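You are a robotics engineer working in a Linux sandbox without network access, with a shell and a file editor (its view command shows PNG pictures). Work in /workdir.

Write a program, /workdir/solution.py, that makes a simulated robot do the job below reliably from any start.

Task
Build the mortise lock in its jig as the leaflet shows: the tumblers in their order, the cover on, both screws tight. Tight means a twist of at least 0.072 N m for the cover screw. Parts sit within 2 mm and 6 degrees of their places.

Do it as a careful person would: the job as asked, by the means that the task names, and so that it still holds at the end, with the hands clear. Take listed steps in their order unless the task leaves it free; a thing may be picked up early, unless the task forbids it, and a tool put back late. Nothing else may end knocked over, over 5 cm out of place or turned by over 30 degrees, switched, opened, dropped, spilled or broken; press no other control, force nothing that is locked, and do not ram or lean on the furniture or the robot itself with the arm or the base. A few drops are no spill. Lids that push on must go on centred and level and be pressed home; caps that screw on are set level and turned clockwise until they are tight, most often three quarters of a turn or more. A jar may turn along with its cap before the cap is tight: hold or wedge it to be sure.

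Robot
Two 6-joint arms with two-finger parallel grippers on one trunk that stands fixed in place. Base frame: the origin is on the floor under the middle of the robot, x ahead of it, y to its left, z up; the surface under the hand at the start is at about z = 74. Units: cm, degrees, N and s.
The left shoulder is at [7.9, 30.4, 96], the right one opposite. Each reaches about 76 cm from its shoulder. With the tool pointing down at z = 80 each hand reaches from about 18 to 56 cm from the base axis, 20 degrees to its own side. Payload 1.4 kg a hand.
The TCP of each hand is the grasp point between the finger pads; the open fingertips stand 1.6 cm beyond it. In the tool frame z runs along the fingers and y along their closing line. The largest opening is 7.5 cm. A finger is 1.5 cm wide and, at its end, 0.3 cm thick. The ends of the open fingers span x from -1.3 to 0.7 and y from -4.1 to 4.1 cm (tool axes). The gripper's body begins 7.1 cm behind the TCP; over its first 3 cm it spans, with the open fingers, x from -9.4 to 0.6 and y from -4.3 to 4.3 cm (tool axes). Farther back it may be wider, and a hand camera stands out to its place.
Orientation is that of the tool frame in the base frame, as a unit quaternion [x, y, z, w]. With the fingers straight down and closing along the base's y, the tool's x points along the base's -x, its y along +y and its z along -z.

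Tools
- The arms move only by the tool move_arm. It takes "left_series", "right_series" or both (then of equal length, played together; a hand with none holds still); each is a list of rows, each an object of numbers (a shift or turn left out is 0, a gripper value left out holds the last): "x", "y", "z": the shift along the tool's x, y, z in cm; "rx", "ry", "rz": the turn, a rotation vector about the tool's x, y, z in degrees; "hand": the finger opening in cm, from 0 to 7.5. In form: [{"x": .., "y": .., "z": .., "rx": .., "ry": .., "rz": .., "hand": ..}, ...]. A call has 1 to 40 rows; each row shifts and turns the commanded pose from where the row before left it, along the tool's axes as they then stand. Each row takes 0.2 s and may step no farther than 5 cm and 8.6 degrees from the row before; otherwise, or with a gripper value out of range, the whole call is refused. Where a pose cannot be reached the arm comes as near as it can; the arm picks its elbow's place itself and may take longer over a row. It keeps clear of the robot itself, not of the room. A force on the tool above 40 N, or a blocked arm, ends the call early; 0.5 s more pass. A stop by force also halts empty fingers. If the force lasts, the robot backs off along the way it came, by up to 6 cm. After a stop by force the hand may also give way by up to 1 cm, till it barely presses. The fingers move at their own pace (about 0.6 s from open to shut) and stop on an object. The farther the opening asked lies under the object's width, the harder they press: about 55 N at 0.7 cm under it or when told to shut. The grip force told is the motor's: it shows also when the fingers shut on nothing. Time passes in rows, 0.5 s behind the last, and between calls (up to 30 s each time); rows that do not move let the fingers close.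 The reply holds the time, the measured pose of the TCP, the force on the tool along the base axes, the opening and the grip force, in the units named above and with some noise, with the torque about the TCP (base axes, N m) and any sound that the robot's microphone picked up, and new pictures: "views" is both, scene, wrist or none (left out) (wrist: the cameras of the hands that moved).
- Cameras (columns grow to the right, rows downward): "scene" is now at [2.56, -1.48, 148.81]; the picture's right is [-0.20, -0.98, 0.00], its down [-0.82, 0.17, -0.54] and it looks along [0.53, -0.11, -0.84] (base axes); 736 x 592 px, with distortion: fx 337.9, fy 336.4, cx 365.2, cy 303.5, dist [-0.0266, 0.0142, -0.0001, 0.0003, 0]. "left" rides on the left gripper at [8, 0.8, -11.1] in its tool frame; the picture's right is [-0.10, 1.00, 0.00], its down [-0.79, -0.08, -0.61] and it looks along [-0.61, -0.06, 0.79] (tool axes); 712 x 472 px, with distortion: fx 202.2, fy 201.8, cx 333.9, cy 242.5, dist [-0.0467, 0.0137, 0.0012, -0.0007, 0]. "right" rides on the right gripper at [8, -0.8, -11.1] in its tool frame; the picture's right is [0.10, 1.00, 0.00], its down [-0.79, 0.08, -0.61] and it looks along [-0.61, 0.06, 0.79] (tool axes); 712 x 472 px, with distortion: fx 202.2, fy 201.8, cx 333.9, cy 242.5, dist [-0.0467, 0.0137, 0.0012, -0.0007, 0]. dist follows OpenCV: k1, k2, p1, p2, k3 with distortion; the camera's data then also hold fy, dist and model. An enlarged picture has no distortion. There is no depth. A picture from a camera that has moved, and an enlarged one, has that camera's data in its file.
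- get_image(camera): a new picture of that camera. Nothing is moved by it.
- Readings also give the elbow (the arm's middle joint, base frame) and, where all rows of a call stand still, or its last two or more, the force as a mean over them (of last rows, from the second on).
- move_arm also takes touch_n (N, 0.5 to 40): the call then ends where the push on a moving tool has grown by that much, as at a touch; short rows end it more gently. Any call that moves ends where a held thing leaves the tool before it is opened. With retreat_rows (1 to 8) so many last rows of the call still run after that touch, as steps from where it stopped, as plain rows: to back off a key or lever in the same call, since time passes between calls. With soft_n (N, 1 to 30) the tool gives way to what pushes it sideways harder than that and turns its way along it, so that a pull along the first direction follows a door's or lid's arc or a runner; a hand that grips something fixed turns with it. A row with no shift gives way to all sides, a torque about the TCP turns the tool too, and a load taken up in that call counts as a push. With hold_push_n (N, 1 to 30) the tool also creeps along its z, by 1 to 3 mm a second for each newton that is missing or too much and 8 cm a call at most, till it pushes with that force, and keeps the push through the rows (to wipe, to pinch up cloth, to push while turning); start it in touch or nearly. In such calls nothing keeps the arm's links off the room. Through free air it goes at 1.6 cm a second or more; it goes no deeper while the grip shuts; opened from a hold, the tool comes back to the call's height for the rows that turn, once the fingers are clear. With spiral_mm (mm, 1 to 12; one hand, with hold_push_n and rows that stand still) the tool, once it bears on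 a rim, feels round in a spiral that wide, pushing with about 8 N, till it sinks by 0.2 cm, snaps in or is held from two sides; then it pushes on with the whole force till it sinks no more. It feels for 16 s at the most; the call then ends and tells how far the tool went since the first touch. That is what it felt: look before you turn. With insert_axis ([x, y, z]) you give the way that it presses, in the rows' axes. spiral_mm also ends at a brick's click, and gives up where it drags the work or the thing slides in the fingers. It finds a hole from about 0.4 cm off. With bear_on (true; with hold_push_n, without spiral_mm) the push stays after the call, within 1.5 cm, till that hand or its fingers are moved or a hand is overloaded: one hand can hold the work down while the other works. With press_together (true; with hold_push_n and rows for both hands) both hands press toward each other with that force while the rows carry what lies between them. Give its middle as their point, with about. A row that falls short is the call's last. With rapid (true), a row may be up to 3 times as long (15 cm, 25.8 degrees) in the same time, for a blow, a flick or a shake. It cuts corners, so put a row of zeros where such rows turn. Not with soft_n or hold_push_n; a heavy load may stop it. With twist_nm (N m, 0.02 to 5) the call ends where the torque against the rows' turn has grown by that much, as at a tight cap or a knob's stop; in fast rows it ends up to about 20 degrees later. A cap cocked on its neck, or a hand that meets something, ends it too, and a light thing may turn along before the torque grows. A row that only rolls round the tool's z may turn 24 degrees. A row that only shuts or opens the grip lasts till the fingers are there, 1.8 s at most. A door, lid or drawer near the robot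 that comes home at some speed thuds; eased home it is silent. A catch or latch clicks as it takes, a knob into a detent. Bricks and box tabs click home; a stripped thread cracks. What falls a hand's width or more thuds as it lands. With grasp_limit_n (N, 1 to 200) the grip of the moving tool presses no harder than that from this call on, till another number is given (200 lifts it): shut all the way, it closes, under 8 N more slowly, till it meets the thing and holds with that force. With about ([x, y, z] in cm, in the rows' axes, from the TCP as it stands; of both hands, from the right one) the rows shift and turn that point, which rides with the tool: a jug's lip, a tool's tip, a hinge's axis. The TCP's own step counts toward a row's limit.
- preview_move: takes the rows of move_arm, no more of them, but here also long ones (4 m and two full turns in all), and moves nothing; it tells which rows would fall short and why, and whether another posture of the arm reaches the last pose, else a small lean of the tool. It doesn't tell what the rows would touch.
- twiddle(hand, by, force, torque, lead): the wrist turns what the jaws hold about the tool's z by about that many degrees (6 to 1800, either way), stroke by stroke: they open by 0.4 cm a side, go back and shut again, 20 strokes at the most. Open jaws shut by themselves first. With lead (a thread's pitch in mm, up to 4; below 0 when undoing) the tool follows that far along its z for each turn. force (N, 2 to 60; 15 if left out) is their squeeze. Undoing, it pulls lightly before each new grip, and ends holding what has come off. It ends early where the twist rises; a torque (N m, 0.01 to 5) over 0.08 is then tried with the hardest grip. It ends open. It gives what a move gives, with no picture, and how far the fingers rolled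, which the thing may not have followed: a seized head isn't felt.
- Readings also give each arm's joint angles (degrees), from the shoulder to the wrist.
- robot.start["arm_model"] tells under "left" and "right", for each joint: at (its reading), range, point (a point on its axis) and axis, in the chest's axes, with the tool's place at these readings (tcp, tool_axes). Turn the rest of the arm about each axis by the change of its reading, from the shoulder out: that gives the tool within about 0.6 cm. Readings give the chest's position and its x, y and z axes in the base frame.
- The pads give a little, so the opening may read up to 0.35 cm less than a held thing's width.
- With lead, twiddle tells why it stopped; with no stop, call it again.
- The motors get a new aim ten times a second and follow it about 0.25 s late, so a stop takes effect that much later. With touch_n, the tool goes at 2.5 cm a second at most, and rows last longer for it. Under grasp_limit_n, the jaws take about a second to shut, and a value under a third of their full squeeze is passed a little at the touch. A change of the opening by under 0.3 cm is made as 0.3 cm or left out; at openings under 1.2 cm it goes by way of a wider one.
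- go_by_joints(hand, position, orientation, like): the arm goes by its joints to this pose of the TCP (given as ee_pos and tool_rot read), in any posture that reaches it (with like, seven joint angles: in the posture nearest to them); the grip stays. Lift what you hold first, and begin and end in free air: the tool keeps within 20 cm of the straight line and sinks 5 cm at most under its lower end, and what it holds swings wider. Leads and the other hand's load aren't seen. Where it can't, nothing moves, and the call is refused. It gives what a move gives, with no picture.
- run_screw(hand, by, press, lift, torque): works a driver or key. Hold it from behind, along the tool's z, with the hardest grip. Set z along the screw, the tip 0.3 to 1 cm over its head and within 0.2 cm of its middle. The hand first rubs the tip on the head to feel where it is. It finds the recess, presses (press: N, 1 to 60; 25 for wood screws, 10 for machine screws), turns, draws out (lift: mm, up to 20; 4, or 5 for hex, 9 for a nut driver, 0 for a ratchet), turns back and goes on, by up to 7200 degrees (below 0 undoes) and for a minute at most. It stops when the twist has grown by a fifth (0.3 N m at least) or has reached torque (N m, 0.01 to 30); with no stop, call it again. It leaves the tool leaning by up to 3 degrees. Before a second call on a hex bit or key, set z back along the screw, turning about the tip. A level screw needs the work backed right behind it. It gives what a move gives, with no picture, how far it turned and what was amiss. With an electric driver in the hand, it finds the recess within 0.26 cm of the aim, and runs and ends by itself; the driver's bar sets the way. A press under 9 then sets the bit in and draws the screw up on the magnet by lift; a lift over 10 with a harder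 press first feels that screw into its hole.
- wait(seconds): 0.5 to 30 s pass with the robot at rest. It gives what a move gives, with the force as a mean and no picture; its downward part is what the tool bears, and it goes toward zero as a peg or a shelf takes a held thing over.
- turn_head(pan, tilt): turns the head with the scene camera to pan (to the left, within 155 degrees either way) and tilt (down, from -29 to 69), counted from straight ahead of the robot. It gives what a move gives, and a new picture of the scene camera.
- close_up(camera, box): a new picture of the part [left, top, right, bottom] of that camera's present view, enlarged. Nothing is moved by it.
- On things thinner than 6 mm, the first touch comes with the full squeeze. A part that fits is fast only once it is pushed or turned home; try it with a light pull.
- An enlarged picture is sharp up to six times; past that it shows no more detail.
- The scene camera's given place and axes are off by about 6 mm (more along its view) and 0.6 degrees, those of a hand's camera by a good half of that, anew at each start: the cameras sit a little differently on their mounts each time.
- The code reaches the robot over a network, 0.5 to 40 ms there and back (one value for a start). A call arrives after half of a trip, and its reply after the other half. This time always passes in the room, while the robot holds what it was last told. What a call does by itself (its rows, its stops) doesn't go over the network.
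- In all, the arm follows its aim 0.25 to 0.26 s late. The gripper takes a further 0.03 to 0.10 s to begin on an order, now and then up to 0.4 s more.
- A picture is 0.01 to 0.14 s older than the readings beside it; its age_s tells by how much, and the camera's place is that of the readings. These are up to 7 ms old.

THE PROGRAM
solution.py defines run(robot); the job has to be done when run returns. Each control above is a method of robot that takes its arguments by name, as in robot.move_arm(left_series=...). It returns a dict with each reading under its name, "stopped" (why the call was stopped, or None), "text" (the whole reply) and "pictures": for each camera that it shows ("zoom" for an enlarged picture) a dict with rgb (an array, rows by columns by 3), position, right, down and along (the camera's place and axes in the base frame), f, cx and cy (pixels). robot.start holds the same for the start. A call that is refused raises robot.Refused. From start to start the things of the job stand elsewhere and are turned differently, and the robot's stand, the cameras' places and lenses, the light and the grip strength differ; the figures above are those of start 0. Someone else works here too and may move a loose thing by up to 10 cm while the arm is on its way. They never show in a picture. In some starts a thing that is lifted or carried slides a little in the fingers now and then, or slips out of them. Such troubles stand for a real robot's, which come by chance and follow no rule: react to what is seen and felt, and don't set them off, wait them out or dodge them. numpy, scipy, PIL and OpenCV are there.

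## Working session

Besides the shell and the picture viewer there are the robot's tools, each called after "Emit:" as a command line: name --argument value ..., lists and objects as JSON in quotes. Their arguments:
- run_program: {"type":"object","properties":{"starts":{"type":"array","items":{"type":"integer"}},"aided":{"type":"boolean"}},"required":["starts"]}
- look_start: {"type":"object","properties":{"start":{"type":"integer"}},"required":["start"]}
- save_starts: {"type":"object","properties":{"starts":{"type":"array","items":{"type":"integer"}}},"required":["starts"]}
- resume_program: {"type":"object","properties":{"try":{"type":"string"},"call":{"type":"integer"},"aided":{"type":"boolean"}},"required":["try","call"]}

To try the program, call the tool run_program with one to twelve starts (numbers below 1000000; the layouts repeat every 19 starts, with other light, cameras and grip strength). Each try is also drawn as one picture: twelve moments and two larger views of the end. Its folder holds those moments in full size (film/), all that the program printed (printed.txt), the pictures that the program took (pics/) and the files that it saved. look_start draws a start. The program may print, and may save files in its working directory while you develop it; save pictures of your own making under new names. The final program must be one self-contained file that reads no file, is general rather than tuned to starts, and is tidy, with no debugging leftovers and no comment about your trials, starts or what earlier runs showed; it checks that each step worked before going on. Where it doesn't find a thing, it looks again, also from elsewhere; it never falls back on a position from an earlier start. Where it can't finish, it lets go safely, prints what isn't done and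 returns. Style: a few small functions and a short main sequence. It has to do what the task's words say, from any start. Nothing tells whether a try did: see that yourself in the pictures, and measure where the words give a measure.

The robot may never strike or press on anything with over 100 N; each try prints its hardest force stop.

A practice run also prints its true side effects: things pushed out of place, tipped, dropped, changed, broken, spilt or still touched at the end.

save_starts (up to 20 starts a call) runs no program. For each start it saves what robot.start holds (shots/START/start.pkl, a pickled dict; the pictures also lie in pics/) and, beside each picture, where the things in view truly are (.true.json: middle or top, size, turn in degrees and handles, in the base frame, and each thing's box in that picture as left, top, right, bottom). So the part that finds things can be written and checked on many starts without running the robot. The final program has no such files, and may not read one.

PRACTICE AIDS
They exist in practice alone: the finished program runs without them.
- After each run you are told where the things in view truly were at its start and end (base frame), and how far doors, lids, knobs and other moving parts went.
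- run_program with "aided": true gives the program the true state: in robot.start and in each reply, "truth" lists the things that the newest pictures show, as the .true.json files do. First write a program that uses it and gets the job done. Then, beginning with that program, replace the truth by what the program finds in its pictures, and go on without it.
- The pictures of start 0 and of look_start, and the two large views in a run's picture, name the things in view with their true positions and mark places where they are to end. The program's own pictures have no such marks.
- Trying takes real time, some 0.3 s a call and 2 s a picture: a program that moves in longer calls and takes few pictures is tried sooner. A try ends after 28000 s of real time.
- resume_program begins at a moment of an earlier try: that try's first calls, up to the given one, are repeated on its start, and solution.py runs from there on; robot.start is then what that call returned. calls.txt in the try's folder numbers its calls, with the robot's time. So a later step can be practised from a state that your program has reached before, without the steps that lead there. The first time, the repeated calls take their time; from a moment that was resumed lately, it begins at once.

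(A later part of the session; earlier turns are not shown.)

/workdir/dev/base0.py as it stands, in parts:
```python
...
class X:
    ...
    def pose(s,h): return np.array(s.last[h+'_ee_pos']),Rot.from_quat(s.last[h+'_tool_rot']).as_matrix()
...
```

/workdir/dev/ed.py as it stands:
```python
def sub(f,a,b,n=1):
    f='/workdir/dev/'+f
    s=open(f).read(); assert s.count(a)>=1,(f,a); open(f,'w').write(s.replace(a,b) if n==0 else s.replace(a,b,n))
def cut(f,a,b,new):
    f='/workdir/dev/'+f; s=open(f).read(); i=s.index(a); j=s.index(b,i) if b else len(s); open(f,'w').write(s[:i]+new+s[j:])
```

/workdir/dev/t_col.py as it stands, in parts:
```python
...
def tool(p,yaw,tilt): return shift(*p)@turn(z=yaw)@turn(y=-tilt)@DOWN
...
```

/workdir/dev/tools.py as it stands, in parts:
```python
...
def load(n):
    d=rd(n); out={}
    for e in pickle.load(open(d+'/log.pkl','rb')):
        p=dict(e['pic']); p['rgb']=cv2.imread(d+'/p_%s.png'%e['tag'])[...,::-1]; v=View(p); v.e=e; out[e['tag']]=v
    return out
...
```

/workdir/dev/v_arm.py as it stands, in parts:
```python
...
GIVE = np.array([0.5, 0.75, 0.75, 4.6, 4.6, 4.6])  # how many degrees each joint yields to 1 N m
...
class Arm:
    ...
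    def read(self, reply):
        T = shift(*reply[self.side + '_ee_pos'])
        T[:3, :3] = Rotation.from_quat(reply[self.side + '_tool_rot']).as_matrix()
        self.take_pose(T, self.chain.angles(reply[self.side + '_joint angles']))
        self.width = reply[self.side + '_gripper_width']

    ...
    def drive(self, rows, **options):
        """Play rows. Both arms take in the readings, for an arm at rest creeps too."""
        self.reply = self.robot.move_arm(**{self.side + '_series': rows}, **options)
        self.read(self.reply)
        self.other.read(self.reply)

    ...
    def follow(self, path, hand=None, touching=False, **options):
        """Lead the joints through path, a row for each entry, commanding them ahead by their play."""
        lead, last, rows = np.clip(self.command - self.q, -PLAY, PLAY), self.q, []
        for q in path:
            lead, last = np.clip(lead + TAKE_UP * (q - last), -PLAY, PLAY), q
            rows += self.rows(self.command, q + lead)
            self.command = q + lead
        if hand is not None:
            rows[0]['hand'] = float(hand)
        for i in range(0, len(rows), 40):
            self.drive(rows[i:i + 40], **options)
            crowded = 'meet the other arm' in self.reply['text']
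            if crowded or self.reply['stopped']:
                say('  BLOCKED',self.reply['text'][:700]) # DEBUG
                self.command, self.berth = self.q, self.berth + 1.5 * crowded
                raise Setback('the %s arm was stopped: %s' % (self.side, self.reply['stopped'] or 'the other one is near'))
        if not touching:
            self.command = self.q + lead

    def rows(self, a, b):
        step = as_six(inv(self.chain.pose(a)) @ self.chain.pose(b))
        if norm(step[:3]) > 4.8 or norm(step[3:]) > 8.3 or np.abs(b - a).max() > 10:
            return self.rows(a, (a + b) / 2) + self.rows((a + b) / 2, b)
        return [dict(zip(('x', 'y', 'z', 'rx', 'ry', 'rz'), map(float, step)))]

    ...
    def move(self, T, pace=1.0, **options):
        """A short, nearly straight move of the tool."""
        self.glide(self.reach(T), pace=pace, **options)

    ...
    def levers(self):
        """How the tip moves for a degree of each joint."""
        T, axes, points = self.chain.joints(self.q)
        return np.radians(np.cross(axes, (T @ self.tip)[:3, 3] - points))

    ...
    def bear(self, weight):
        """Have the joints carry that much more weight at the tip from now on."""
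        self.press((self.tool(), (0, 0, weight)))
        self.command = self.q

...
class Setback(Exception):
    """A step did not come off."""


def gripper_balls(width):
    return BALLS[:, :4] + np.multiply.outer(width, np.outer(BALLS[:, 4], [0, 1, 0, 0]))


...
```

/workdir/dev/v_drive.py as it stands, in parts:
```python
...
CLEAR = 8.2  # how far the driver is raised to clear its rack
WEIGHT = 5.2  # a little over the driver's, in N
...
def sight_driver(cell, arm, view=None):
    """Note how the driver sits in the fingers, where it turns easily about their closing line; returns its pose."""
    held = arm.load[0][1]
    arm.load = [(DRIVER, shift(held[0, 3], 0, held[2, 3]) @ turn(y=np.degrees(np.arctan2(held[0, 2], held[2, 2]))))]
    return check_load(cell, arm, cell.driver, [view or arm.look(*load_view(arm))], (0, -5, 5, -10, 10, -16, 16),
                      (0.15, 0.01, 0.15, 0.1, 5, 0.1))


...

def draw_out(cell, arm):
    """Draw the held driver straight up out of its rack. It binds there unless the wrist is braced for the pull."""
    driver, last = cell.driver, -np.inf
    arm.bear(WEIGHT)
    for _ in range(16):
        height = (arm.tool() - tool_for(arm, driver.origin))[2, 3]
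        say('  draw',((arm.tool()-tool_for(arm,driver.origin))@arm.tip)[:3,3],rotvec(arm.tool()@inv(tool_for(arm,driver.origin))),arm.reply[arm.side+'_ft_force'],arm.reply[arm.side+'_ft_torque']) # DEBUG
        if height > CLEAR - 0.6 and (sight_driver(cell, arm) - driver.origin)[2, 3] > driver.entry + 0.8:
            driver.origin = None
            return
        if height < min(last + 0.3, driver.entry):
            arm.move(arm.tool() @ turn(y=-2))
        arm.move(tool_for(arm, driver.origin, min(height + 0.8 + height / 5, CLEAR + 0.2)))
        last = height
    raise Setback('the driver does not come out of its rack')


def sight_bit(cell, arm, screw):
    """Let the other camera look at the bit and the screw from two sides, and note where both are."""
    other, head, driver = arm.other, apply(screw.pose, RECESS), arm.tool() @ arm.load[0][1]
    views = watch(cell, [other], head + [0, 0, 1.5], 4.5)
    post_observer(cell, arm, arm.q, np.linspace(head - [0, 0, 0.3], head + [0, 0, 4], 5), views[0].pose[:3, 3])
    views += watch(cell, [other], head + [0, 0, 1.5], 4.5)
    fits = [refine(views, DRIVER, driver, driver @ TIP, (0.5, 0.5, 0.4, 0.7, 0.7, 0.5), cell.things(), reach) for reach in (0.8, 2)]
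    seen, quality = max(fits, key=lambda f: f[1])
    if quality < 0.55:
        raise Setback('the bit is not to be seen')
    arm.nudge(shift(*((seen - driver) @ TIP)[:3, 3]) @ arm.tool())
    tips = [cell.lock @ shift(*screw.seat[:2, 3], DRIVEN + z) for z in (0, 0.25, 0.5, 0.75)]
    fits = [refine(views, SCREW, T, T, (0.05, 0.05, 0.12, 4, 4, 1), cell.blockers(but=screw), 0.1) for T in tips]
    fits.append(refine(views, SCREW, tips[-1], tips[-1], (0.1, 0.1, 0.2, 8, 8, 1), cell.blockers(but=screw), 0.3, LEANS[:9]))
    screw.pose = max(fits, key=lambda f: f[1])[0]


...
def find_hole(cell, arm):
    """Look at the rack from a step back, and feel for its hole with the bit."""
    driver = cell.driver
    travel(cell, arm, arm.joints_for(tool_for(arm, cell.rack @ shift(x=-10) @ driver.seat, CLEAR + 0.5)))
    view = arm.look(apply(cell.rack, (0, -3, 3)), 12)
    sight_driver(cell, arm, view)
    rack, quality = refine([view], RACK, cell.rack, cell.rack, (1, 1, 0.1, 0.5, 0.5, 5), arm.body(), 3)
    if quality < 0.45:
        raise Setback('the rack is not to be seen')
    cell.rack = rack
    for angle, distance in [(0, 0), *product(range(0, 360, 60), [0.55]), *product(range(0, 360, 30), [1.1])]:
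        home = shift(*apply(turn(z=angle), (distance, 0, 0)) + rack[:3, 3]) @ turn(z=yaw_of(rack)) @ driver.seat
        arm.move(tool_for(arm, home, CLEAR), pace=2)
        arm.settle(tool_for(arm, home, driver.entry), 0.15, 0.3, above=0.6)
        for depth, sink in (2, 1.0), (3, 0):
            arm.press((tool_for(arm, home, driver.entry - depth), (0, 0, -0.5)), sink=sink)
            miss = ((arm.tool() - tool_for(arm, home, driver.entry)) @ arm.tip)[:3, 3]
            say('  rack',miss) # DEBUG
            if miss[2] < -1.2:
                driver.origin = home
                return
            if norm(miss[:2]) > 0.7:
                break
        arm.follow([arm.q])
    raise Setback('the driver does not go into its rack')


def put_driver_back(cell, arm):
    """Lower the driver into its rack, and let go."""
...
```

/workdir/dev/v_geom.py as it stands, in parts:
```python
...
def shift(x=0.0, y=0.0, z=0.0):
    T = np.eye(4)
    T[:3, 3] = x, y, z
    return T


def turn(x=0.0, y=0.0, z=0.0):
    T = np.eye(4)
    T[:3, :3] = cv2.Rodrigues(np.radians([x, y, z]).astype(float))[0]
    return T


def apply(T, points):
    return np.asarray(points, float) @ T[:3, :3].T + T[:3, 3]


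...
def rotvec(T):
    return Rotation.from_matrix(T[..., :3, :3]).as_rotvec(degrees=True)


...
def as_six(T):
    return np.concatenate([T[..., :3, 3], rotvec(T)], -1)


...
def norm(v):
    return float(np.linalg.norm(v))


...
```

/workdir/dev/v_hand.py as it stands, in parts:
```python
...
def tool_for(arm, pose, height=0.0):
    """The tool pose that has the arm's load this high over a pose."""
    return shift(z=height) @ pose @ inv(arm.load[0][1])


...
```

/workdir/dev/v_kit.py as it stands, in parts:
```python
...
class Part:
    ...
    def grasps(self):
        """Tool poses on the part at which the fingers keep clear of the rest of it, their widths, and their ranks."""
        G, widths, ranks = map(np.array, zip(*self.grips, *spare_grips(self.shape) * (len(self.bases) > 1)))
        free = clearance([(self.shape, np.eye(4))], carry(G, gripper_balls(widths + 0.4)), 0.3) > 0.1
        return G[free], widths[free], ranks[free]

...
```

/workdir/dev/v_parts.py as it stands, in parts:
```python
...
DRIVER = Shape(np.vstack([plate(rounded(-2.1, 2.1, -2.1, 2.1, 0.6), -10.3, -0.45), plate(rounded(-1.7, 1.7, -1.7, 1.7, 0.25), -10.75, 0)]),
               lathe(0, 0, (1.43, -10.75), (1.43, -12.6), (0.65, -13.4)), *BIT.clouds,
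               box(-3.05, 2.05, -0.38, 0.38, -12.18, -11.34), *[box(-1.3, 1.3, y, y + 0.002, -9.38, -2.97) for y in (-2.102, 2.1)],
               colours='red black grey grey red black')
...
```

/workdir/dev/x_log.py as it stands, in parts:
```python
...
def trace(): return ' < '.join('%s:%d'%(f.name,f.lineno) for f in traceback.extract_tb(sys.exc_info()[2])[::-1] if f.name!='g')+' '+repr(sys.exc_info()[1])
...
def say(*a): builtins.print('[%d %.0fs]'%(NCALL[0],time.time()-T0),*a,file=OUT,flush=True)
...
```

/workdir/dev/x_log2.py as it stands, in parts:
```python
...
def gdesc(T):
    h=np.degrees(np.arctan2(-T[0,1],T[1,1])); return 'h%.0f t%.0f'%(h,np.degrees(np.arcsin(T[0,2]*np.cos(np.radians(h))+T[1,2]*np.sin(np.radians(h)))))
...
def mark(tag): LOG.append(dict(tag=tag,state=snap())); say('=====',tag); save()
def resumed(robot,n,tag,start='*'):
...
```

View /tmp/a.png

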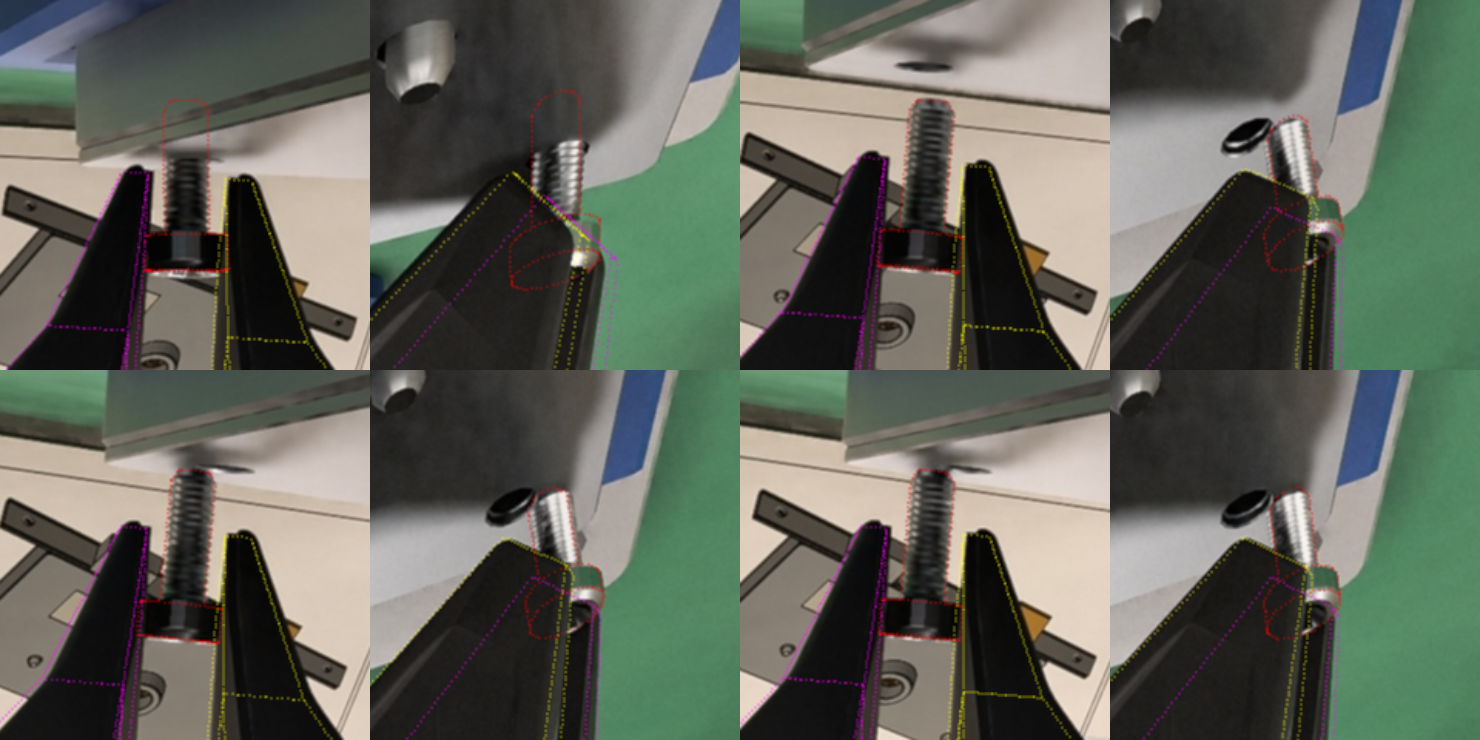

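```bash
cd /workdir/dev; ./lg 056_start127 "^left_\|^right j\|^chest\| lock 0\|guesses\|post_obs\|refine\|^right_[egt]\|^head" | sed -n '/===== driver/,$p' | cut -c1-190 | head -50;  ./lg 056_start129 "^left_\|^right j\|^chest\| lock 0\|guesses\|post_obs\|refine\|^right_[egt]\|^head" | sed -n '/===== driver/,$p' | cut -c1-190 | head -30
```

```text
828 ===== driver
835 grip 0 4.17 54.9
836 draw [.26 -.03 .73] [-.03 -.42 -.09] [-2.2, .9, -5.5] [.08, .08, -.03]
837 STOPPED move_arm stopped in row 3 (right hand): the arm was blocked; the commanded pose is now the measured one
837 BLOCKED clock: 1456.5
right_ft_force: [.5, .2, -2.8]
right_ft_torque: [-.13, -.27, -.02]
right_joint angles: [-.2, 46.4, .0, 70.5, -3.2, 112.5, 9.4]
837 follow:692 < glide:711 < move:721 < draw_out:1736 < drive_screws:1902 < persist:1912 Setback('the right arm was stopped: stopped in row 3 (right hand): the arm was blocked; the commanded
838 grip 0 4.17 54.7
839 STOPPED move_arm stopped in row 6 (right hand): the arm was blocked; the commanded pose is now the measured one
839 BLOCKED clock: 1459.4
right_ft_force: [1.1, -.2, -1.7]
right_ft_torque: [-.14, -.24, -.01]
right_joint angles: [-.2, 46.4, .0, 70.3, -2.9, 112.4, 9.5]
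839 follow:692 < press:752 < bear:756 < draw_out:1727 < drive_screws:1902 < persist:1912 Setback('the right arm was stopped: stopped in row 6 (right hand): the arm was blocked; the commanded
840 grip 0 4.17 54.2
841 STOPPED move_arm stopped in row 6 (right hand): the arm was blocked; the commanded pose is now the measured one
841 BLOCKED clock: 1462.3
right_ft_force: [1.2, -.6, -2.4]
right_ft_torque: [-.11, -.23, .02]
right_joint angles: [-.2, 46.3, .0, 70.1, -2.6, 112.4, 9.5]
841 follow:692 < press:752 < bear:756 < draw_out:1727 < drive_screws:1902 < persist:1912 Setback('the right arm was stopped: stopped in row 6 (right hand): the arm was blocked; the commanded
842 grip 0 4.17 54.3
843 STOPPED move_arm stopped in row 6 (right hand): the arm was blocked; the commanded pose is now the measured one
843 BLOCKED clock: 1465.3
right_ft_force: [.9, .4, -2.8]
right_ft_torque: [-.1, -.24, .01]
right_joint angles: [-.3, 46.2, .0, 70.1, -2.5, 112.3, 9.6]
843 follow:692 < press:752 < bear:756 < draw_out:1727 < drive_screws:1902 < persist:1912 Setback('the right arm was stopped: stopped in row 6 (right hand): the arm was blocked; the commanded
844 grip 0 4.17 54.4
845 STOPPED move_arm stopped in row 6 (right hand): the arm was blocked; the commanded pose is now the measured one
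845 BLOCKED clock: 1468.2
right_ft_force: [.0, -1.7, -1.9]
right_ft_torque: [-.16, -.25, .03]
right_joint angles: [-.1, 45.9, .0, 70.0, -2.2, 112.3, 9.6]
845 follow:692 < press:752 < bear:756 < draw_out:1727 < drive_screws:1902 < persist:1912 Setback('the right arm was stopped: stopped in row 6 (right hand): the arm was blocked; the commanded
846 grip 0 4.17 54.6
847 STOPPED move_arm stopped in row 6 (right hand): the arm was blocked; the commanded pose is now the measured one
847 BLOCKED clock: 1471.2
right_ft_force: [1.3, -.6, -2.2]
right_ft_torque: [-.09, -.29, -.01]
right_joint angles: [-.2, 45.9, .0, 70.1, -2.2, 112.3, 9.6]
847 follow:692 < press:752 < bear:756 < draw_out:1727 < drive_screws:1902 < persist:1912 Setback('the right arm was stopped: stopped in row 6 (right hand): the arm was blocked; the commanded
848 grip 0 4.17 54.2
849 STOPPED move_arm stopped in row 6 (right hand): the arm was blocked; the commanded pose is now the measured one
849 BLOCKED clock: 1474.1
right_ft_force: [.0, -.4, -2.4]
right_ft_torque: [-.08, -.22, .0]
right_joint angles: [-.2, 45.9, .0, 69.7, -1.7, 112.2, 9.7]
672 ===== driver
679 grip 0 4.19 51.6
680 draw [.28 -.03 .5 ] [.12 -.61 -.02] [-2.9, -.6, -5.7] [-.02, .06, .05]
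681 STOPPED move_arm stopped in row 3 (right hand): the arm was blocked; the commanded pose is now the measured one
681 BLOCKED clock: 1139.5
right_ft_force: [.9, -.4, -1.9]
right_ft_torque: [-.08, -.26, .03]
right_joint angles: [.0, 40.1, .0, 76.5, 3.8, 113.1, 16.9]
681 follow:692 < glide:711 < move:721 < draw_out:1736 < drive_screws:1902 < persist:1912 Setback('the right arm was stopped: stopped in row 3 (right hand): the arm was blocked; the commanded
682 grip 0 4.19 51.6
683 STOPPED move_arm stopped in row 6 (right hand): the arm was blocked; the commanded pose is now the measured one
683 BLOCKED clock: 1142.4
right_ft_force: [.3, -.5, -2.1]
right_ft_torque: [-.15, -.23, .04]
right_joint angles: [.0, 40.0, .0, 76.5, 3.8, 113.1, 16.9]
683 follow:692 < press:752 < bear:756 < draw_out:1727 < drive_screws:1902 < persist:1912 Setback('the right arm was stopped: stopped in row 6 (right hand): the arm was blocked; the commanded
684 grip 0 4.19 51.5
685 draw [.33 .04 2.26] [-.03 -1.37 .14] [-3.6, -1.4, -5.3] [.06, .01, .03]
686 draw [.32 . 3.91] [-.02 -.94 .1 ] [-1.8, -.1, -4.5] [-.03, .07, .0]
687 draw [.34 .03 5.92] [.02 -.76 -.18] [-1.7, .0, -5.8] [.03, .01, .03]
688 draw [.73 .02 8.34] [.11 -1.46 -.18] [-1.5, .8, -4.3] [.0, -.04, .0]
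697 settle 55,70,176 43,69,158 24,28,114
700 screw [-3.79 7.92 .83 -3.14 -1.42 -.02] [ -3.8 . -2.82 .04 -122.45 .01]
702 settle 12,-0,51 19,20,54
705 drive True 3 [.15 -.45 -1.42] [-1.08 .22 .08] [-.1, 1.4, 9.0]
711 settle -30,33,192 35,47,206 22,36,130
715 screw [-3.81 7.9 .51 -3.79 -.07 . ] [ -3.99 -. -2.64 .13 -119.53 .15]
720 settle 35,30,108
724 screw [3.83 -7.89 .84 -3.31 -.41 .07] [ -3.96 -.01 -2.71 .13 -119.96 .15]
726 settle 35,16,55 19,5,52
```

```bash
cd /workdir/dev; ls ../runs/056_start127/p_08[2-9]*; cat > x38.py <<'E'


def run(robot):
    cell = resumed(robot,56,'0832r','127')
    arm = cell.arms[1]; driver=cell.driver
    for a in cell.arms: a.read(robot.start); a.command=a.q
    T=driver.pose
    arm.load, driver.pose, driver.origin = [(DRIVER, inv(arm.tool()) @ T)], None, T
    say('q',arm.q,'levers',arm.levers()[:,2], 'ff',GIVE*np.degrees(arm.levers()@[0,0,5.2])/100, gdesc(arm.tool()), T[:3,3])
    q0=arm.q
    try:
        for j,step in (3,-1),(1,-1),(2,-1):
            arm.read(cell.robot.wait(seconds=0.6)); c=arm.q.copy()
            for k in range(25):
                n=c+np.eye(6)[j]*step
                arm.drive(arm.rows(c,n)); c=n
                say('J',j+1,'lag',c-arm.q,as_six(inv(arm.chain.pose(arm.q))@arm.chain.pose(c)),'moved',((arm.tool()-tool_for(arm,T))@arm.tip)[:3,3],arm.reply['right_ft_force'])
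                if arm.reply['stopped']: break
                if (arm.tool()-tool_for(arm,T))[2,3]>1.5: return
    except Exception: say(trace())
    mark('end')
E
./m x_log x_log2 x38
```

```text
../runs/056_start127/p_0820l.jpg
../runs/056_start127/p_0822r.jpg
../runs/056_start127/p_0823l.jpg
../runs/056_start127/p_0827r.jpg
../runs/056_start127/p_0828l.jpg
../runs/056_start127/p_0830r.jpg
../runs/056_start127/p_0832r.jpg
```

```bash
cd /workdir/dev; sed -i "s|    T=driver.pose$|    T={e['tag']:e for e in pickle.load(open('/workdir/runs/056_start127/log.pkl','rb'))}['0832r']['fitted'][0][1]|" x38.py; ./m x_log x_log2 x38; sed -n '833,837p' ../runs/056_start127/calls.txt
```

```text
833 1450.4 s move_arm
834 1451.3 s move_arm
835 1453.1 s move_arm
836 1454.9 s move_arm
837 1456.5 s move_arm
```

Emit:
resume_program --try "056_start127" --call 835

```text
start 127: the program ran to its end; ended at 1475 s after 28 calls; force stops 0; side effects: mortise tools power is still touched; picture: runs/062_start127/film.png
truly, at the start (base frame, cm): latch bolt middle [58.6, 17.1, 75.1], turned -104.0 degrees; bolt spring middle [50.3, 18.6, 75.1], turned -84.0 degrees; spindle follower middle [37.0, 19.5, 75.6], turned 150.0 degrees; return rocker middle [46.5, 30.4, 75.2], turned -129.0 degrees; throw cam middle [63.4, 29.0, 74.7], turned 19.0 degrees; clutch motor middle [46.4, 23.9, 75.2], turned -177.0 degrees; deadbolt middle [53.7, -34.9, 75.2], turned -117.0 degrees; brass tumbler middle [43.4, -37.1, 75.4], turned -95.0 degrees; black tumbler middle [42.9, -42.6, 75.4], turned -95.0 degrees; steel tumbler middle [43.9, -31.6, 75.4], turned -95.0 degrees; bolt switch middle [41.2, -58.0, 74.7], turned -94.0 degrees; mortise cover middle [39.8,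 -7.0, 76.2], turned -85.0 degrees; cover screw middle [41.8, -19.3, 74.3], turned -12.0 degrees; cover screw middle [48.6, -43.9, 74.9], turned 4.0 degrees; bolt parts board middle [47.6, -39.0, 74.8], turned -95.0 degrees; latch parts board middle [45.6, 20.6, 74.5], turned -84.0 degrees
truly, at the end (base frame, cm): latch bolt middle [53.0, -4.2, 75.8], turned -89.0 degrees; bolt spring middle [58.5, -4.1, 75.7], turned 91.0 degrees; spindle follower middle [56.5, -7.2, 75.9], turned -89.0 degrees; return rocker middle [58.9, -10.0, 75.8], turned -90.0 degrees; clutch motor middle [52.8, -7.8, 75.7], turned -90.0 degrees; deadbolt middle [54.1, -14.6, 75.8], turned -90.0 degrees; brass tumbler middle [55.9, -14.6, 75.5], turned -89.0 degrees; steel tumbler middle [55.9, -14.6, 76.1], turned -90.0 degrees; mortise cover middle [55.5, -10.0, 77.4], turned -90.0 degrees; cover screw middle [59.3, -17.8, 76.8], turned 127.0 degrees; cover screw middle [51.7, -2.1, 76.8], turned 139.0 degrees; electric cross screwdriver middle [72.0, -35.6, 91.6], turned -113.0 degrees; way bar (green end pushed in: it drives in; red: o middle [71.7, -35.4, 86.5], slid to 0.5 (shut -0.5, open 0.5); cross screwdriver middle [68.5, -42.9, 84.1], turned -118.0 degrees; electric cross screwdriver shaft middle [72.4, -35.6, 81.2], turned to 0.1 degrees (shut 0.0, open 360.0); tool block middle [70.5, -39.4, 77.5], turned -118.0 degrees
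truly, parts that move: way bar (green end pushed in: it drives in; red: o slides from -5 (shut) to 5 (open) mm: 5 at the start, 5 to 5 on the way, 5 at the end; electric cross screwdriver shaft turns from 0 (shut) to 360 (open) degrees: 0.1 at the start, 0.1 to 0.1 on the way, 0.1 at the end
```

```bash
cd /workdir/dev; ./lg 062_start127 xxx | cut -c1-170
```

```text
832 q [-.22 48.49 71.47 -5.42 112.59 9.58] levers [-. -1.11 -.76 -.34 .04 -. ] ff [. -2.48 -1.71 -4.67 .6 -.04] h-25 t65 [70.78 -35.67 96.37]
834 J 4 lag [-.01 .04 -.06 -.79 .13 .06] [-.33 .04 .07 .01 -.76 .38] moved [.1 .03 .06] [.1, .8, 1.2]
835 J 4 lag [.02 -. -.04 -1.77 .16 .08] [-.73 .16 .11 -.14 -1.67 .77] moved [.11 . .04] [-1.9, 1.1, .6]
836 J 4 lag [.05 .04 -.01 -2.88 .06 -.12] [-1.1 .29 .17 -.42 -2.61 .97] moved [.09 -. .07] [-4.6, .1, 1.2]
837 J 4 lag [.03 -.01 -.02 -3.7 .11 .01] [-1.49 .34 .2 -.49 -3.41 1.43] moved [.16 -.01 .06] [-7.3, .3, 1.5]
838 J 4 lag [-.05 .01 -.18 -4.38 .07 .1 ] [-1.88 .35 .26 -.57 -4.15 1.88] moved [.23 .04 .07] [-4.9, -.4, 2.5]
839 J 4 lag [.01 -.03 -.13 -5.22 .11 .16] [-2.2 .46 .26 -.72 -4.91 2.23] moved [.33 -.03 .12] [-1.2, .2, 1.0]
840 J 4 lag [.07 -.06 -.12 -6.09 .17 .21] [-2.57 .59 .26 -.85 -5.73 2.6 ] moved [.39 -.09 .14] [-.6, .5, 1.2]
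841 J 4 lag [.06 -.03 -.22 -7. .31 .25] [-2.99 .61 .29 -.84 -6.65 3.01] moved [.39 -.03 .12] [-3.0, .5, 1.3]
842 J 4 lag [.02 -.12 -.07 -8.01 .1 .19] [-3.37 .69 .29 -1.16 -7.48 3.35] moved [.44 -.06 .13] [-3.4, .4, 1.1]
843 J 4 lag [-.01 -.26 -.65 -7.3 .07 .48] [-3.72 .69 .22 -1.14 -7.48 3.65] moved [.89 -.13 .11] [-6.1, 1.1, 1.5]
844 J 4 lag [.15 -.32 -.78 -7.82 .3 .54] [-4.1 .86 .15 -1.17 -8.17 3.92] moved [1.04 -.24 .09] [-3.7, 2.5, 3.3]
845 J 4 lag [.04 -.39 -.8 -8.41 .07 .62] [-4.43 .84 .16 -1.39 -8.74 4.31] moved [1.2 -.24 .15] [-4.2, .1, .2]
846 J 4 lag [.02 -.64 -.86 -8.36 .07 .86] [-4.74 .83 .07 -1.39 -8.99 4.66] moved [1.6 -.3 .18] [-3.2, .7, -.9]
847 J 4 lag [-.04 -1.05 -.95 -7.71 -.21 .87] [-5. .81 -.05 -1.58 -8.81 4.65] moved [2.25 -.34 .24] [-2.9, .5, -.7]
848 J 4 lag [.08 -1.02 -1.17 -8.24 -.01 .91] [-5.36 .96 -.08 -1.61 -9.49 4.92] moved [2.36 -.42 .26] [-2.6, .6, -.7]
849 J 4 lag [.01 -1.06 -1.51 -8.5 -.14 1.11] [-5.81 .97 -.06 -1.74 -10.06 5.4 ] moved [2.47 -.46 .22] [-8.2, .0, -.8]
850 J 4 lag [-.03 -1.09 -1.34 -9.67 -.24 1. ] [-6.17 1. -.07 -1.96 -10.98 5.7 ] moved [2.5 -.41 .26] [-5.2, .4, -.8]
851 J 4 lag [.01 -1.17 -1.66 -9.51 -.12 1.36] [-6.47 1.04 -.1 -1.87 -11.22 6.13] moved [2.82 -.53 .34] [-3.0, .0, -2.7]
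852 J 4 lag [ .02 -1.25 -1.7 -10.25 -.18 1.3 ] [-6.88 1.12 -.14 -2.08 -11.99 6.4 ] moved [2.91 -.55 .32] [-4.1, -.1, -1.3]
853 STOPPED move_arm stopped in row 1 (right hand): the arm was blocked; the commanded pose is now the measured one
853 J 4 lag [ .03 -1.7 -1.5 -10.64 -.3 1.43] [-7.38 1.16 -.31 -2.28 -12.56 6.8 ] moved [3.15 -.65 .18] [1.1, -.1, -.6]
855 J 2 lag [-.01 -.98 .09 -.11 -.01 -. ] [-1.04 .02 -.28 -.13 -.91 .39] moved [3.16 -.64 .23] [3.8, -.2, -.8]
856 J 2 lag [-.02 -1.84 .1 -.16 .08 -.05] [-1.99 -. -.54 -.15 -1.75 .7 ] moved [3.21 -.58 .37] [8.2, -.1, -2.5]
857 J 2 lag [.06 -2.09 -.86 -.27 .59 -.1 ] [-3.09 .08 -.61 .11 -3.01 1.13] moved [2.85 -.45 .43] [8.6, -.5, -3.2]
858 J 2 lag [.18 -2.76 -.97 -.84 .95 -.42] [-4.12 .17 -.88 .16 -4.31 1.28] moved [2.66 -.34 .48] [9.3, 1.2, -5.6]
859 J 2 lag [.07 -3.35 -1.18 -1.22 1.02 -.46] [-5.07 .08 -1.06 .17 -5.39 1.72] moved [2.5 -.16 .65] [6.2, -.4, -5.1]
860 J 2 lag [.11 -2.6 -1.38 -2.13 1.17 -.31] [-4.79 .15 -.8 .24 -5.76 2. ] moved [2.48 -.2 2.12] [4.9, .1, -4.5]
```

```bash
cd /workdir/dev; cat > x38.py <<'E'


def run(robot):
    cell = resumed(robot,56,'0832r','127')
    arm = cell.arms[1]; driver=cell.driver
    for a in cell.arms: a.read(robot.start); a.command=a.q
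    T={e['tag']:e for e in pickle.load(open('/workdir/runs/056_start127/log.pkl','rb'))}['0832r']['fitted'][0][1]
    arm.load, driver.pose, driver.origin = [(DRIVER, inv(arm.tool()) @ T)], None, T
    ff=GIVE*np.degrees(arm.levers()@[0,0,1])/100
    try:
        c=arm.q.copy(); t=robot.start['clock']
        for step,count in (-1.5,10),(None,1),(1,12):
            for k in range(count):
                n=c+ff*step if step else arm.q
                arm.drive(arm.rows(c,n)); c=n
                d=as_six(inv(arm.chain.pose(arm.q))@arm.chain.pose(c))
                say('step',step,k,'dt %.1f'%(arm.reply['clock']-t),'lag',c-arm.q,'%.1f cm %.1f deg'%(norm(d[:3]),norm(d[3:])),'moved',((arm.tool()-tool_for(arm,T))@arm.tip)[:3,3],arm.reply['right_ft_force']); t=arm.reply['clock']
                if arm.reply['stopped']: c=arm.q.copy(); break
                if (arm.tool()-tool_for(arm,T))[2,3]>4.5: return
    except Exception: say(trace())
    mark('end')
E
./m x_log x_log2 x38
```

```text
(no output)
```

Emit:
resume_program --try "056_start127" --call 835

```text
start 127: the program ran to its end; ended at 1465 s after 15 calls; force stops 0; side effects: mortise tools power is still touched; picture: runs/063_start127/film.png
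truly, at the start (base frame, cm): latch bolt middle [58.6, 17.1, 75.1], turned -104.0 degrees; bolt spring middle [50.3, 18.6, 75.1], turned -84.0 degrees; spindle follower middle [37.0, 19.5, 75.6], turned 150.0 degrees; return rocker middle [46.5, 30.4, 75.2], turned -129.0 degrees; throw cam middle [63.4, 29.0, 74.7], turned 19.0 degrees; clutch motor middle [46.4, 23.9, 75.2], turned -177.0 degrees; deadbolt middle [53.7, -34.9, 75.2], turned -117.0 degrees; brass tumbler middle [43.4, -37.1, 75.4], turned -95.0 degrees; black tumbler middle [42.9, -42.6, 75.4], turned -95.0 degrees; steel tumbler middle [43.9, -31.6, 75.4], turned -95.0 degrees; bolt switch middle [41.2, -58.0, 74.7], turned -94.0 degrees; mortise cover middle [39.8, -7.0, 76.2], turned -85.0 degrees; cover screw middle [41.8, -19.3, 74.3], turned -12.0 degrees; cover screw middle [48.6, -43.9, 74.9], turned 4.0 degrees; bolt parts board middle [47.6, -39.0, 74.8], turned -95.0 degrees; latch parts board middle [45.6, 20.6, 74.5], turned -84.0 degrees
truly, at the end (base frame, cm): latch bolt middle [53.0, -4.2, 75.8], turned -89.0 degrees; deadbolt middle [54.1, -14.6, 75.8], turned -90.0 degrees; mortise cover middle [55.5, -10.0, 77.4], turned -90.0 degrees; cover screw middle [59.3, -17.8, 76.8], turned 127.0 degrees; electric cross screwdriver middle [71.3, -35.5, 89.9], turned -114.0 degrees; way bar (green end pushed in: it drives in; red: o middle [70.9, -35.4, 84.8], slid to 0.5 (shut -0.5, open 0.5); cross screwdriver middle [67.8, -43.2, 84.1], turned -115.0 degrees; electric cross screwdriver shaft middle [71.3, -35.6, 79.5], turned to -1474.6 degrees (shut 0.0, open 360.0); tool block middle [69.5, -39.5, 77.5], turned -115.0 degrees; mortise lock leaflet middle [80.4, -4.6, 87.3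], turned -92.0 degrees; mortise case middle [55.4, -10.0, 76.0], turned -90.0 degrees; bolt parts board middle [47.5, -39.0, 74.8], turned -95.0 degrees; cover plate rest middle [39.7, -7.0, 74.7], turned -85.0 degrees; latch parts board middle [45.6, 20.8, 74.5], turned -83.0 degrees
truly, parts that move: way bar (green end pushed in: it drives in; red: o slides from -5 (shut) to 5 (open) mm: 5 at the start, 5 to 5 on the way, 5 at the end; electric cross screwdriver shaft turns from 0 (shut) to 360 (open) degrees: 0.1 at the start, -1474.6 to 0.1 on the way, -1474.6 at the end
```

```bash
cd /workdir/dev; d=$(ls ../runs | tail -1); echo $d; ./lg $d xxx | cut -c1-170
```

```text
063_start127
833 step -1.5 0 dt .9 lag [-.15 .61 .56 1.28 -.26 .02] 1.6 cm 2.4 deg moved [-.02 .13 -.08] [-3.4, .7, 2.2]
834 step -1.5 1 dt .8 lag [-.06 1.26 1.04 2.66 -.32 .07] 3.2 cm 4.9 deg moved [-.04 .06 -.16] [-2.3, 1.0, 3.0]
835 step -1.5 2 dt .7 lag [.11 1.96 1.46 4.02 -.25 .06] 4.8 cm 7.4 deg moved [-.09 -.02 -.24] [.7, .2, 5.1]
836 step -1.5 3 dt .7 lag [-.09 2.51 2.12 5.19 -.53 .06] 6.4 cm 9.8 deg moved [-.12 .17 -.34] [-3.5, -1.4, 5.4]
837 step -1.5 4 dt .7 lag [-.07 2.94 3.05 6.2 -.82 .01] 8.0 cm 12.2 deg moved [-.12 .12 -.43] [-5.5, .5, 6.7]
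838 step -1.5 5 dt .7 lag [-.13 3.48 3.66 7.67 -.97 .36] 9.6 cm 14.7 deg moved [-.08 .08 -.49] [-.1, 1.4, 11.6]
839 STOPPED move_arm stopped in row 1 (right hand): the arm was blocked; the commanded pose is now the measured one
839 step -1.5 6 dt 1.2 lag [-.42 4.67 3.67 9.98 -1.99 .5 ] 11.7 cm 18.2 deg moved [.24 .02 .02] [-.3, -.5, 1.0]
840 step None 0 dt .7 lag [.02 .01 .06 -.15 .17 .02] .0 cm .2 deg moved [.22 .05 .02] [-2.4, .3, .9]
841 step 1 0 dt .8 lag [.1 -.36 -.33 -1.01 .39 -.09] 1.1 cm 1.7 deg moved [.26 .05 .09] [-3.0, .2, -.9]
842 step 1 1 dt .7 lag [.08 -.77 -.69 -1.76 .28 .05] 2.1 cm 3.3 deg moved [.29 -.07 .19] [2.8, .3, -.8]
843 step 1 2 dt .7 lag [.11 -1.12 -1.25 -2.43 .59 .12] 3.2 cm 4.9 deg moved [.32 -.06 .23] [1.6, 1.1, -2.1]
844 step 1 3 dt .7 lag [.08 -1.58 -1.48 -3.48 .71 -.06] 4.3 cm 6.5 deg moved [.34 .04 .27] [-2.5, .3, -3.5]
845 step 1 4 dt .7 lag [-.02 -2.12 -1.77 -4.18 .78 .02] 5.4 cm 8.1 deg moved [.44 .1 .3 ] [-5.5, 1.1, -3.1]
846 step 1 5 dt .7 lag [.08 -2.51 -1.9 -5.34 .98 .06] 6.4 cm 9.8 deg moved [.45 .01 .45] [4.3, .4, -3.3]
847 STOPPED move_arm stopped in row 1 (right hand): the arm was blocked; the commanded pose is now the measured one
847 step 1 6 dt 1.3 lag [.04 -3.17 -2.36 -6.38 1.1 -.06] 7.9 cm 11.9 deg moved [.24 .09 .11] [-.4, .8, .2]
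847 ===== end
```

```bash
cd /workdir/dev; cat > /tmp/e1.py <<'E'
from ed import *
sub('v_arm.py','''                raise Setback('the %s arm was stopped: %s' %''','''                raise Blocked('the %s arm was stopped: %s' %''')
sub('v_arm.py','''    """A step did not come off."""
''','''    """A step did not come off."""


class Blocked(Setback):
    """An arm was stopped on its way, and has gone slack."""
''')
cut('v_drive.py','def draw_out(','def sight_bit(','''def draw_out(cell, arm, pull=WEIGHT):
    """Draw the held driver straight up out of its rack. It binds there unless the wrist is braced for the pull."""
    driver, last = cell.driver, -np.inf
    try:
        arm.bear(pull)
        for _ in range(16):
            height = (arm.tool() - tool_for(arm, driver.origin))[2, 3]
            say('  draw',pull,((arm.tool()-tool_for(arm,driver.origin))@arm.tip)[:3,3],rotvec(arm.tool()@inv(tool_for(arm,driver.origin))),arm.reply[arm.side+'_ft_force'],arm.reply[arm.side+'_ft_torque']) # DEBUG
            if height > CLEAR - 0.6 and (sight_driver(cell, arm) - driver.origin)[2, 3] > driver.entry + 0.8:
                driver.origin = None
                return
            if height < min(last + 0.3, driver.entry):
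                arm.move(arm.tool() @ turn(y=-2))
            arm.move(tool_for(arm, driver.origin, min(height + 0.8 + height / 5, CLEAR + 0.2)))
            last = height
    except Blocked:
        if pull < 2 * WEIGHT:
            return draw_out(cell, arm, pull + 1.5)
    raise Setback('the driver does not come out of its rack')


''')
E
PYTHONPATH=$PYTHONPATH:. python3 /tmp/e1.py; cat > x38.py <<'E'


def run(robot):
    cell = resumed(robot,56,'0832r','127')
    arm = cell.arms[1]; driver=cell.driver
    for a in cell.arms: a.read(robot.start); a.command=a.q
    T={e['tag']:e for e in pickle.load(open('/workdir/runs/056_start127/log.pkl','rb'))}['0832r']['fitted'][0][1]
    arm.load, driver.pose, driver.origin = [(DRIVER, inv(arm.tool()) @ T)], None, T
    try:
        draw_out(cell,arm)
        put_driver_back(cell, arm)
    except Exception: say(trace())
    mark('end')
E
./m x_log x_log2 x38
```

```text
(no output)
```

Emit:
resume_program --try "056_start127" --call 835

```text
start 127: the program ran to its end; ended at 1519 s after 44 calls; force stops 0; side effects: none; picture: runs/064_start127/film.png
truly, at the start (base frame, cm): latch bolt middle [58.6, 17.1, 75.1], turned -104.0 degrees; bolt spring middle [50.3, 18.6, 75.1], turned -84.0 degrees; spindle follower middle [37.0, 19.5, 75.6], turned 150.0 degrees; return rocker middle [46.5, 30.4, 75.2], turned -129.0 degrees; throw cam middle [63.4, 29.0, 74.7], turned 19.0 degrees; clutch motor middle [46.4, 23.9, 75.2], turned -177.0 degrees; deadbolt middle [53.7, -34.9, 75.2], turned -117.0 degrees; brass tumbler middle [43.4, -37.1, 75.4], turned -95.0 degrees; black tumbler middle [42.9, -42.6, 75.4], turned -95.0 degrees; steel tumbler middle [43.9, -31.6, 75.4], turned -95.0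 degrees; bolt switch middle [41.2, -58.0, 74.7], turned -94.0 degrees; mortise cover middle [39.8, -7.0, 76.2], turned -85.0 degrees; cover screw middle [41.8, -19.3, 74.3], turned -12.0 degrees; cover screw middle [48.6, -43.9, 74.9], turned 4.0 degrees; bolt parts board middle [47.6, -39.0, 74.8], turned -95.0 degrees; latch parts board middle [45.6, 20.6, 74.5], turned -84.0 degrees
truly, at the end (base frame, cm): latch bolt middle [53.0, -4.2, 75.8], turned -89.0 degrees; deadbolt middle [54.1, -14.6, 75.8], turned -90.0 degrees; mortise cover middle [55.5, -10.0, 77.4], turned -90.0 degrees; cover screw middle [59.3, -17.8, 76.8], turned 127.0 degrees; electric cross screwdriver middle [71.1, -35.7, 89.9], turned -115.0 degrees; way bar (green end pushed in: it drives in; red: o middle [70.7, -35.5, 84.8], slid to 0.5 (shut -0.5, open 0.5); cross screwdriver middle [67.8, -43.2, 84.1], turned -115.0 degrees; electric cross screwdriver shaft middle [71.3, -35.7, 79.5], turned to 0.2 degrees (shut 0.0, open 360.0); tool block middle [69.5, -39.5, 77.5], turned -115.0 degrees; mortise lock leaflet middle [80.4, -4.6, 87.3], turned -92.0 degrees; mortise case middle [55.4, -10.0, 76.0], turned -90.0 degrees; bolt parts board middle [47.5, -39.0, 74.8], turned -95.0 degrees; cover plate rest middle [39.7, -7.0, 74.7], turned -85.0 degrees; latch parts board middle [45.6, 20.8, 74.5], turned -83.0 degrees
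truly, parts that move: way bar (green end pushed in: it drives in; red: o slides from -5 (shut) to 5 (open) mm: 5 at the start, 5 to 5 on the way, 5 at the end; electric cross screwdriver shaft turns from 0 (shut) to 360 (open) degrees: 0.1 at the start, 0 to 0.4 on the way, 0.2 at the end
```

```bash
cd /workdir/dev; d=$(ls ../runs | tail -1); echo $d; ./lg $d "^left_\|^right j\|^chest\| lock 0\|guesses\|post_obs\|^right_\|^head\|BLOCKED" | cut -c1-170
```

```text
064_start127
833 draw 5.2 [.28 -.07 .51] [-.12 -.56 . ] [-4.1, .6, -4.5] [.05, .03, .03]
834 draw 5.2 [.31 -.14 1.86] [-.13 -.88 -.1 ] [3.8, 1.4, -5.3] [.02, .07, -.06]
835 draw 5.2 [.34 .12 3.25] [-.09 -.83 .07] [-.7, .1, -4.9] [.02, .0, -.01]
836 draw 5.2 [.32 .02 5.4 ] [-.05 -.67 .07] [4.8, .0, -5.1] [.03, -.04, -.01]
837 draw 5.2 [.04 -.09 7.26] [-.09 -.41 .01] [-.3, -.1, -5.3] [-.02, -.06, -.02]
838 draw 5.2 [-.14 -.02 8.46] [.1 -.1 -.21] [-4.2, .3, -5.0] [-.03, -.07, .0]
839 refine 0839r q .83 [-.08 .06 .05 .13 .03 -.01]
841 refine 0841r q .80 [.02 .01 -. -.11 -.62 -.01]
841 refine rack q .80 [-.01 -.24 .15 -.42 -.12 -.27]
845 settle -15,8,37 -5,21,37 12,-2,40
846 rack [.42 -.14 -.41]
847 rack [.53 -.16 -.68]
852 settle -17,-2,52 21,13,43 12,-2,73
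853 rack [1.17 -.2 -.29]
858 settle 33,-19,146 -16,0,36 19,1,62
859 rack [1.23 -.08 -.28]
862 settle -1,-3,56
863 rack [.94 -.15 -.33]
867 settle 33,-21,127 15,-8,68
868 rack [.71 -.1 -1.45]
869 lower [.74 .04 4.92] [-.19 -1.25 .23]
870 lower [.63 -.15 3.74] [.03 -.94 -.24]
871 lower [.7 -.13 2.24] [-.1 -1.24 -.16]
872 lower [.73 -.1 1.2 ] [-.14 -1.16 -.04]
873 lower [.71 .12 .39] [.06 -1.37 -.03]
875 grip 7.5 7.49 .0
876 ===== end
```

```bash
cd /workdir/dev; sed -i 's/        draw_out(cell,arm)/        draw_out(cell,arm,WEIGHT+1.5)/' x38.py; cat > /tmp/e1.py <<'E'
from ed import *
sub('v_drive.py','''        home = shift(*apply(turn(z=angle), (distance, 0, 0)) + rack[:3, 3])''','''        home = shift(*apply(turn(z=angle), (distance, 0, 0)) + rack[:3, 3] - [0.25, 0, 0])''')
sub('v_drive.py','''    """Look at the rack from a step back, and feel for its hole with the bit."""''','''    """Look at the rack from a step back, and feel for its hole with the bit, which slides forward as it lands."""''')
E
PYTHONPATH=$PYTHONPATH:. python3 /tmp/e1.py; ./m x_log x_log2 x38
```

```text
(no output)
```

Emit:
resume_program --try "056_start127" --call 837

```text
start 127: the program ran to its end; ended at 1488 s after 20 calls; force stops 0; side effects: none; picture: runs/065_start127/film.png
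truly, at the start (base frame, cm): latch bolt middle [58.6, 17.1, 75.1], turned -104.0 degrees; bolt spring middle [50.3, 18.6, 75.1], turned -84.0 degrees; spindle follower middle [37.0, 19.5, 75.6], turned 150.0 degrees; return rocker middle [46.5, 30.4, 75.2], turned -129.0 degrees; throw cam middle [63.4, 29.0, 74.7], turned 19.0 degrees; clutch motor middle [46.4, 23.9, 75.2], turned -177.0 degrees; deadbolt middle [53.7, -34.9, 75.2], turned -117.0 degrees; brass tumbler middle [43.4, -37.1, 75.4], turned -95.0 degrees; black tumbler middle [42.9, -42.6, 75.4], turned -95.0 degrees; steel tumbler middle [43.9, -31.6, 75.4], turned -95.0 degrees; bolt switch middle [41.2, -58.0, 74.7], turned -94.0 degrees; mortise cover middle [39.8, -7.0, 76.2], turned -85.0 degrees; cover screw middle [41.8, -19.3, 74.3], turned -12.0 degrees; cover screw middle [48.6, -43.9, 74.9], turned 4.0 degrees; bolt parts board middle [47.6, -39.0, 74.8], turned -95.0 degrees; latch parts board middle [45.6, 20.6, 74.5], turned -84.0 degrees
truly, at the end (base frame, cm): latch bolt middle [53.0, -4.2, 75.8], turned -89.0 degrees; deadbolt middle [54.1, -14.6, 75.8], turned -90.0 degrees; mortise cover middle [55.5, -10.0, 77.4], turned -90.0 degrees; cover screw middle [59.3, -17.8, 76.8], turned 127.0 degrees; electric cross screwdriver middle [71.3, -35.6, 89.9], turned -118.0 degrees; way bar (green end pushed in: it drives in; red: o middle [71.0, -35.4, 84.8], slid to 0.5 (shut -0.5, open 0.5); cross screwdriver middle [67.8, -43.0, 84.1], turned -116.0 degrees; electric cross screwdriver shaft middle [71.6, -35.6, 79.5], turned to -0.0 degrees (shut 0.0, open 360.0); mortise lock leaflet middle [80.4, -4.6, 87.3], turned -92.0 degrees; tool block middle [69.7, -39.4, 77.5],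 turned -116.0 degrees; mortise case middle [55.4, -10.0, 76.0], turned -90.0 degrees; bolt parts board middle [47.5, -39.0, 74.8], turned -95.0 degrees; cover plate rest middle [39.7, -7.0, 74.7], turned -85.0 degrees; latch parts board middle [45.6, 20.8, 74.5], turned -83.0 degrees
truly, parts that move: way bar (green end pushed in: it drives in; red: o slides from -5 (shut) to 5 (open) mm: 5 at the start, 5 to 5 on the way, 5 at the end; electric cross screwdriver shaft turns from 0 (shut) to 360 (open) degrees: 0.1 at the start, 0 to 0.1 on the way, -0 at the end
```

```bash
cd /workdir/dev; d=$(ls ../runs | tail -1); echo $d; ./lg $d "^left_\|^right j\|^chest\| lock 0\|guesses\|post_obs\|^right_\|^head\|BLOCKED" | cut -c1-170
```

```text
065_start127
833 STOPPED move_arm stopped in row 6 (right hand): the arm was blocked; the commanded pose is now the measured one
834 STOPPED move_arm stopped in row 6 (right hand): the arm was blocked; the commanded pose is now the measured one
835 STOPPED move_arm stopped in row 6 (right hand): the arm was blocked; the commanded pose is now the measured one
836 draw 11.2 [10.42 -.49 21.27] [-1. -27.04 -.49] [.0, -1.0, -5.8] [.04, -.02, .01]
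837 refine 0837r q .65 [.43 -.19 .11 -1.62 -3.98 -.73]
840 refine 0840r q .46 [-.31 .16 .2 .76 1.45 .03]
840 refine rack q .74 [.65 -.39 . -.36 -.13 -3.77]
843 settle 48,-11,144 23,-2,46
844 rack [-.4 -.02 -2.24]
845 lower [.44 -.07 4.28] [-.07 -.55 .03]
846 lower [.62 -.2 2.34] [-.17 -1.02 -.23]
847 lower [.55 -.21 1.25] [-.09 -.94 -.35]
848 lower [.63 .08 .51] [.01 -1.06 -.12]
849 lower [.56 -.03 .21] [-.02 -.99 -. ]
851 grip 7.5 7.49 .0
852 ===== end
```

```bash
cd /workdir/dev; cat > x38.py <<'E'


def run(robot):
    cell = resumed(robot,56,'0832r','127')
    arm = cell.arms[1]; driver=cell.driver
    q0=arm.q
    for a in cell.arms: a.read(robot.start); a.command=a.q
    T={e['tag']:e for e in pickle.load(open('/workdir/runs/056_start127/log.pkl','rb'))}['0832r']['fitted'][0][1]
    G=driver.grasps[0]; G=G[np.argmin(np.abs(as_six(inv(arm.tool())@T@G)).sum(1))]
    arm.load, driver.pose, driver.origin = [(DRIVER, inv(G))], None, T
    def rep(*a):
        say(*a,'q',arm.q,((arm.tool()-tool_for(arm,T))@arm.tip)[:3,3],rotvec(arm.tool()@inv(tool_for(arm,T))),arm.reply['right_ft_force'],arm.reply['right_ft_torque'],arm.reply['clock'])
    try:
        arm.drive([{}]); rep('start')
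        for pull in 6.7,8.2,9.7:
            try: arm.bear(pull)
            except Blocked: pass
            rep(pull)
            arm.drive([{}]*3); rep('  then')
    except Exception: say(trace())
    mark('end')
E
./m x_log x_log2 x38
```

```text
(no output)
```

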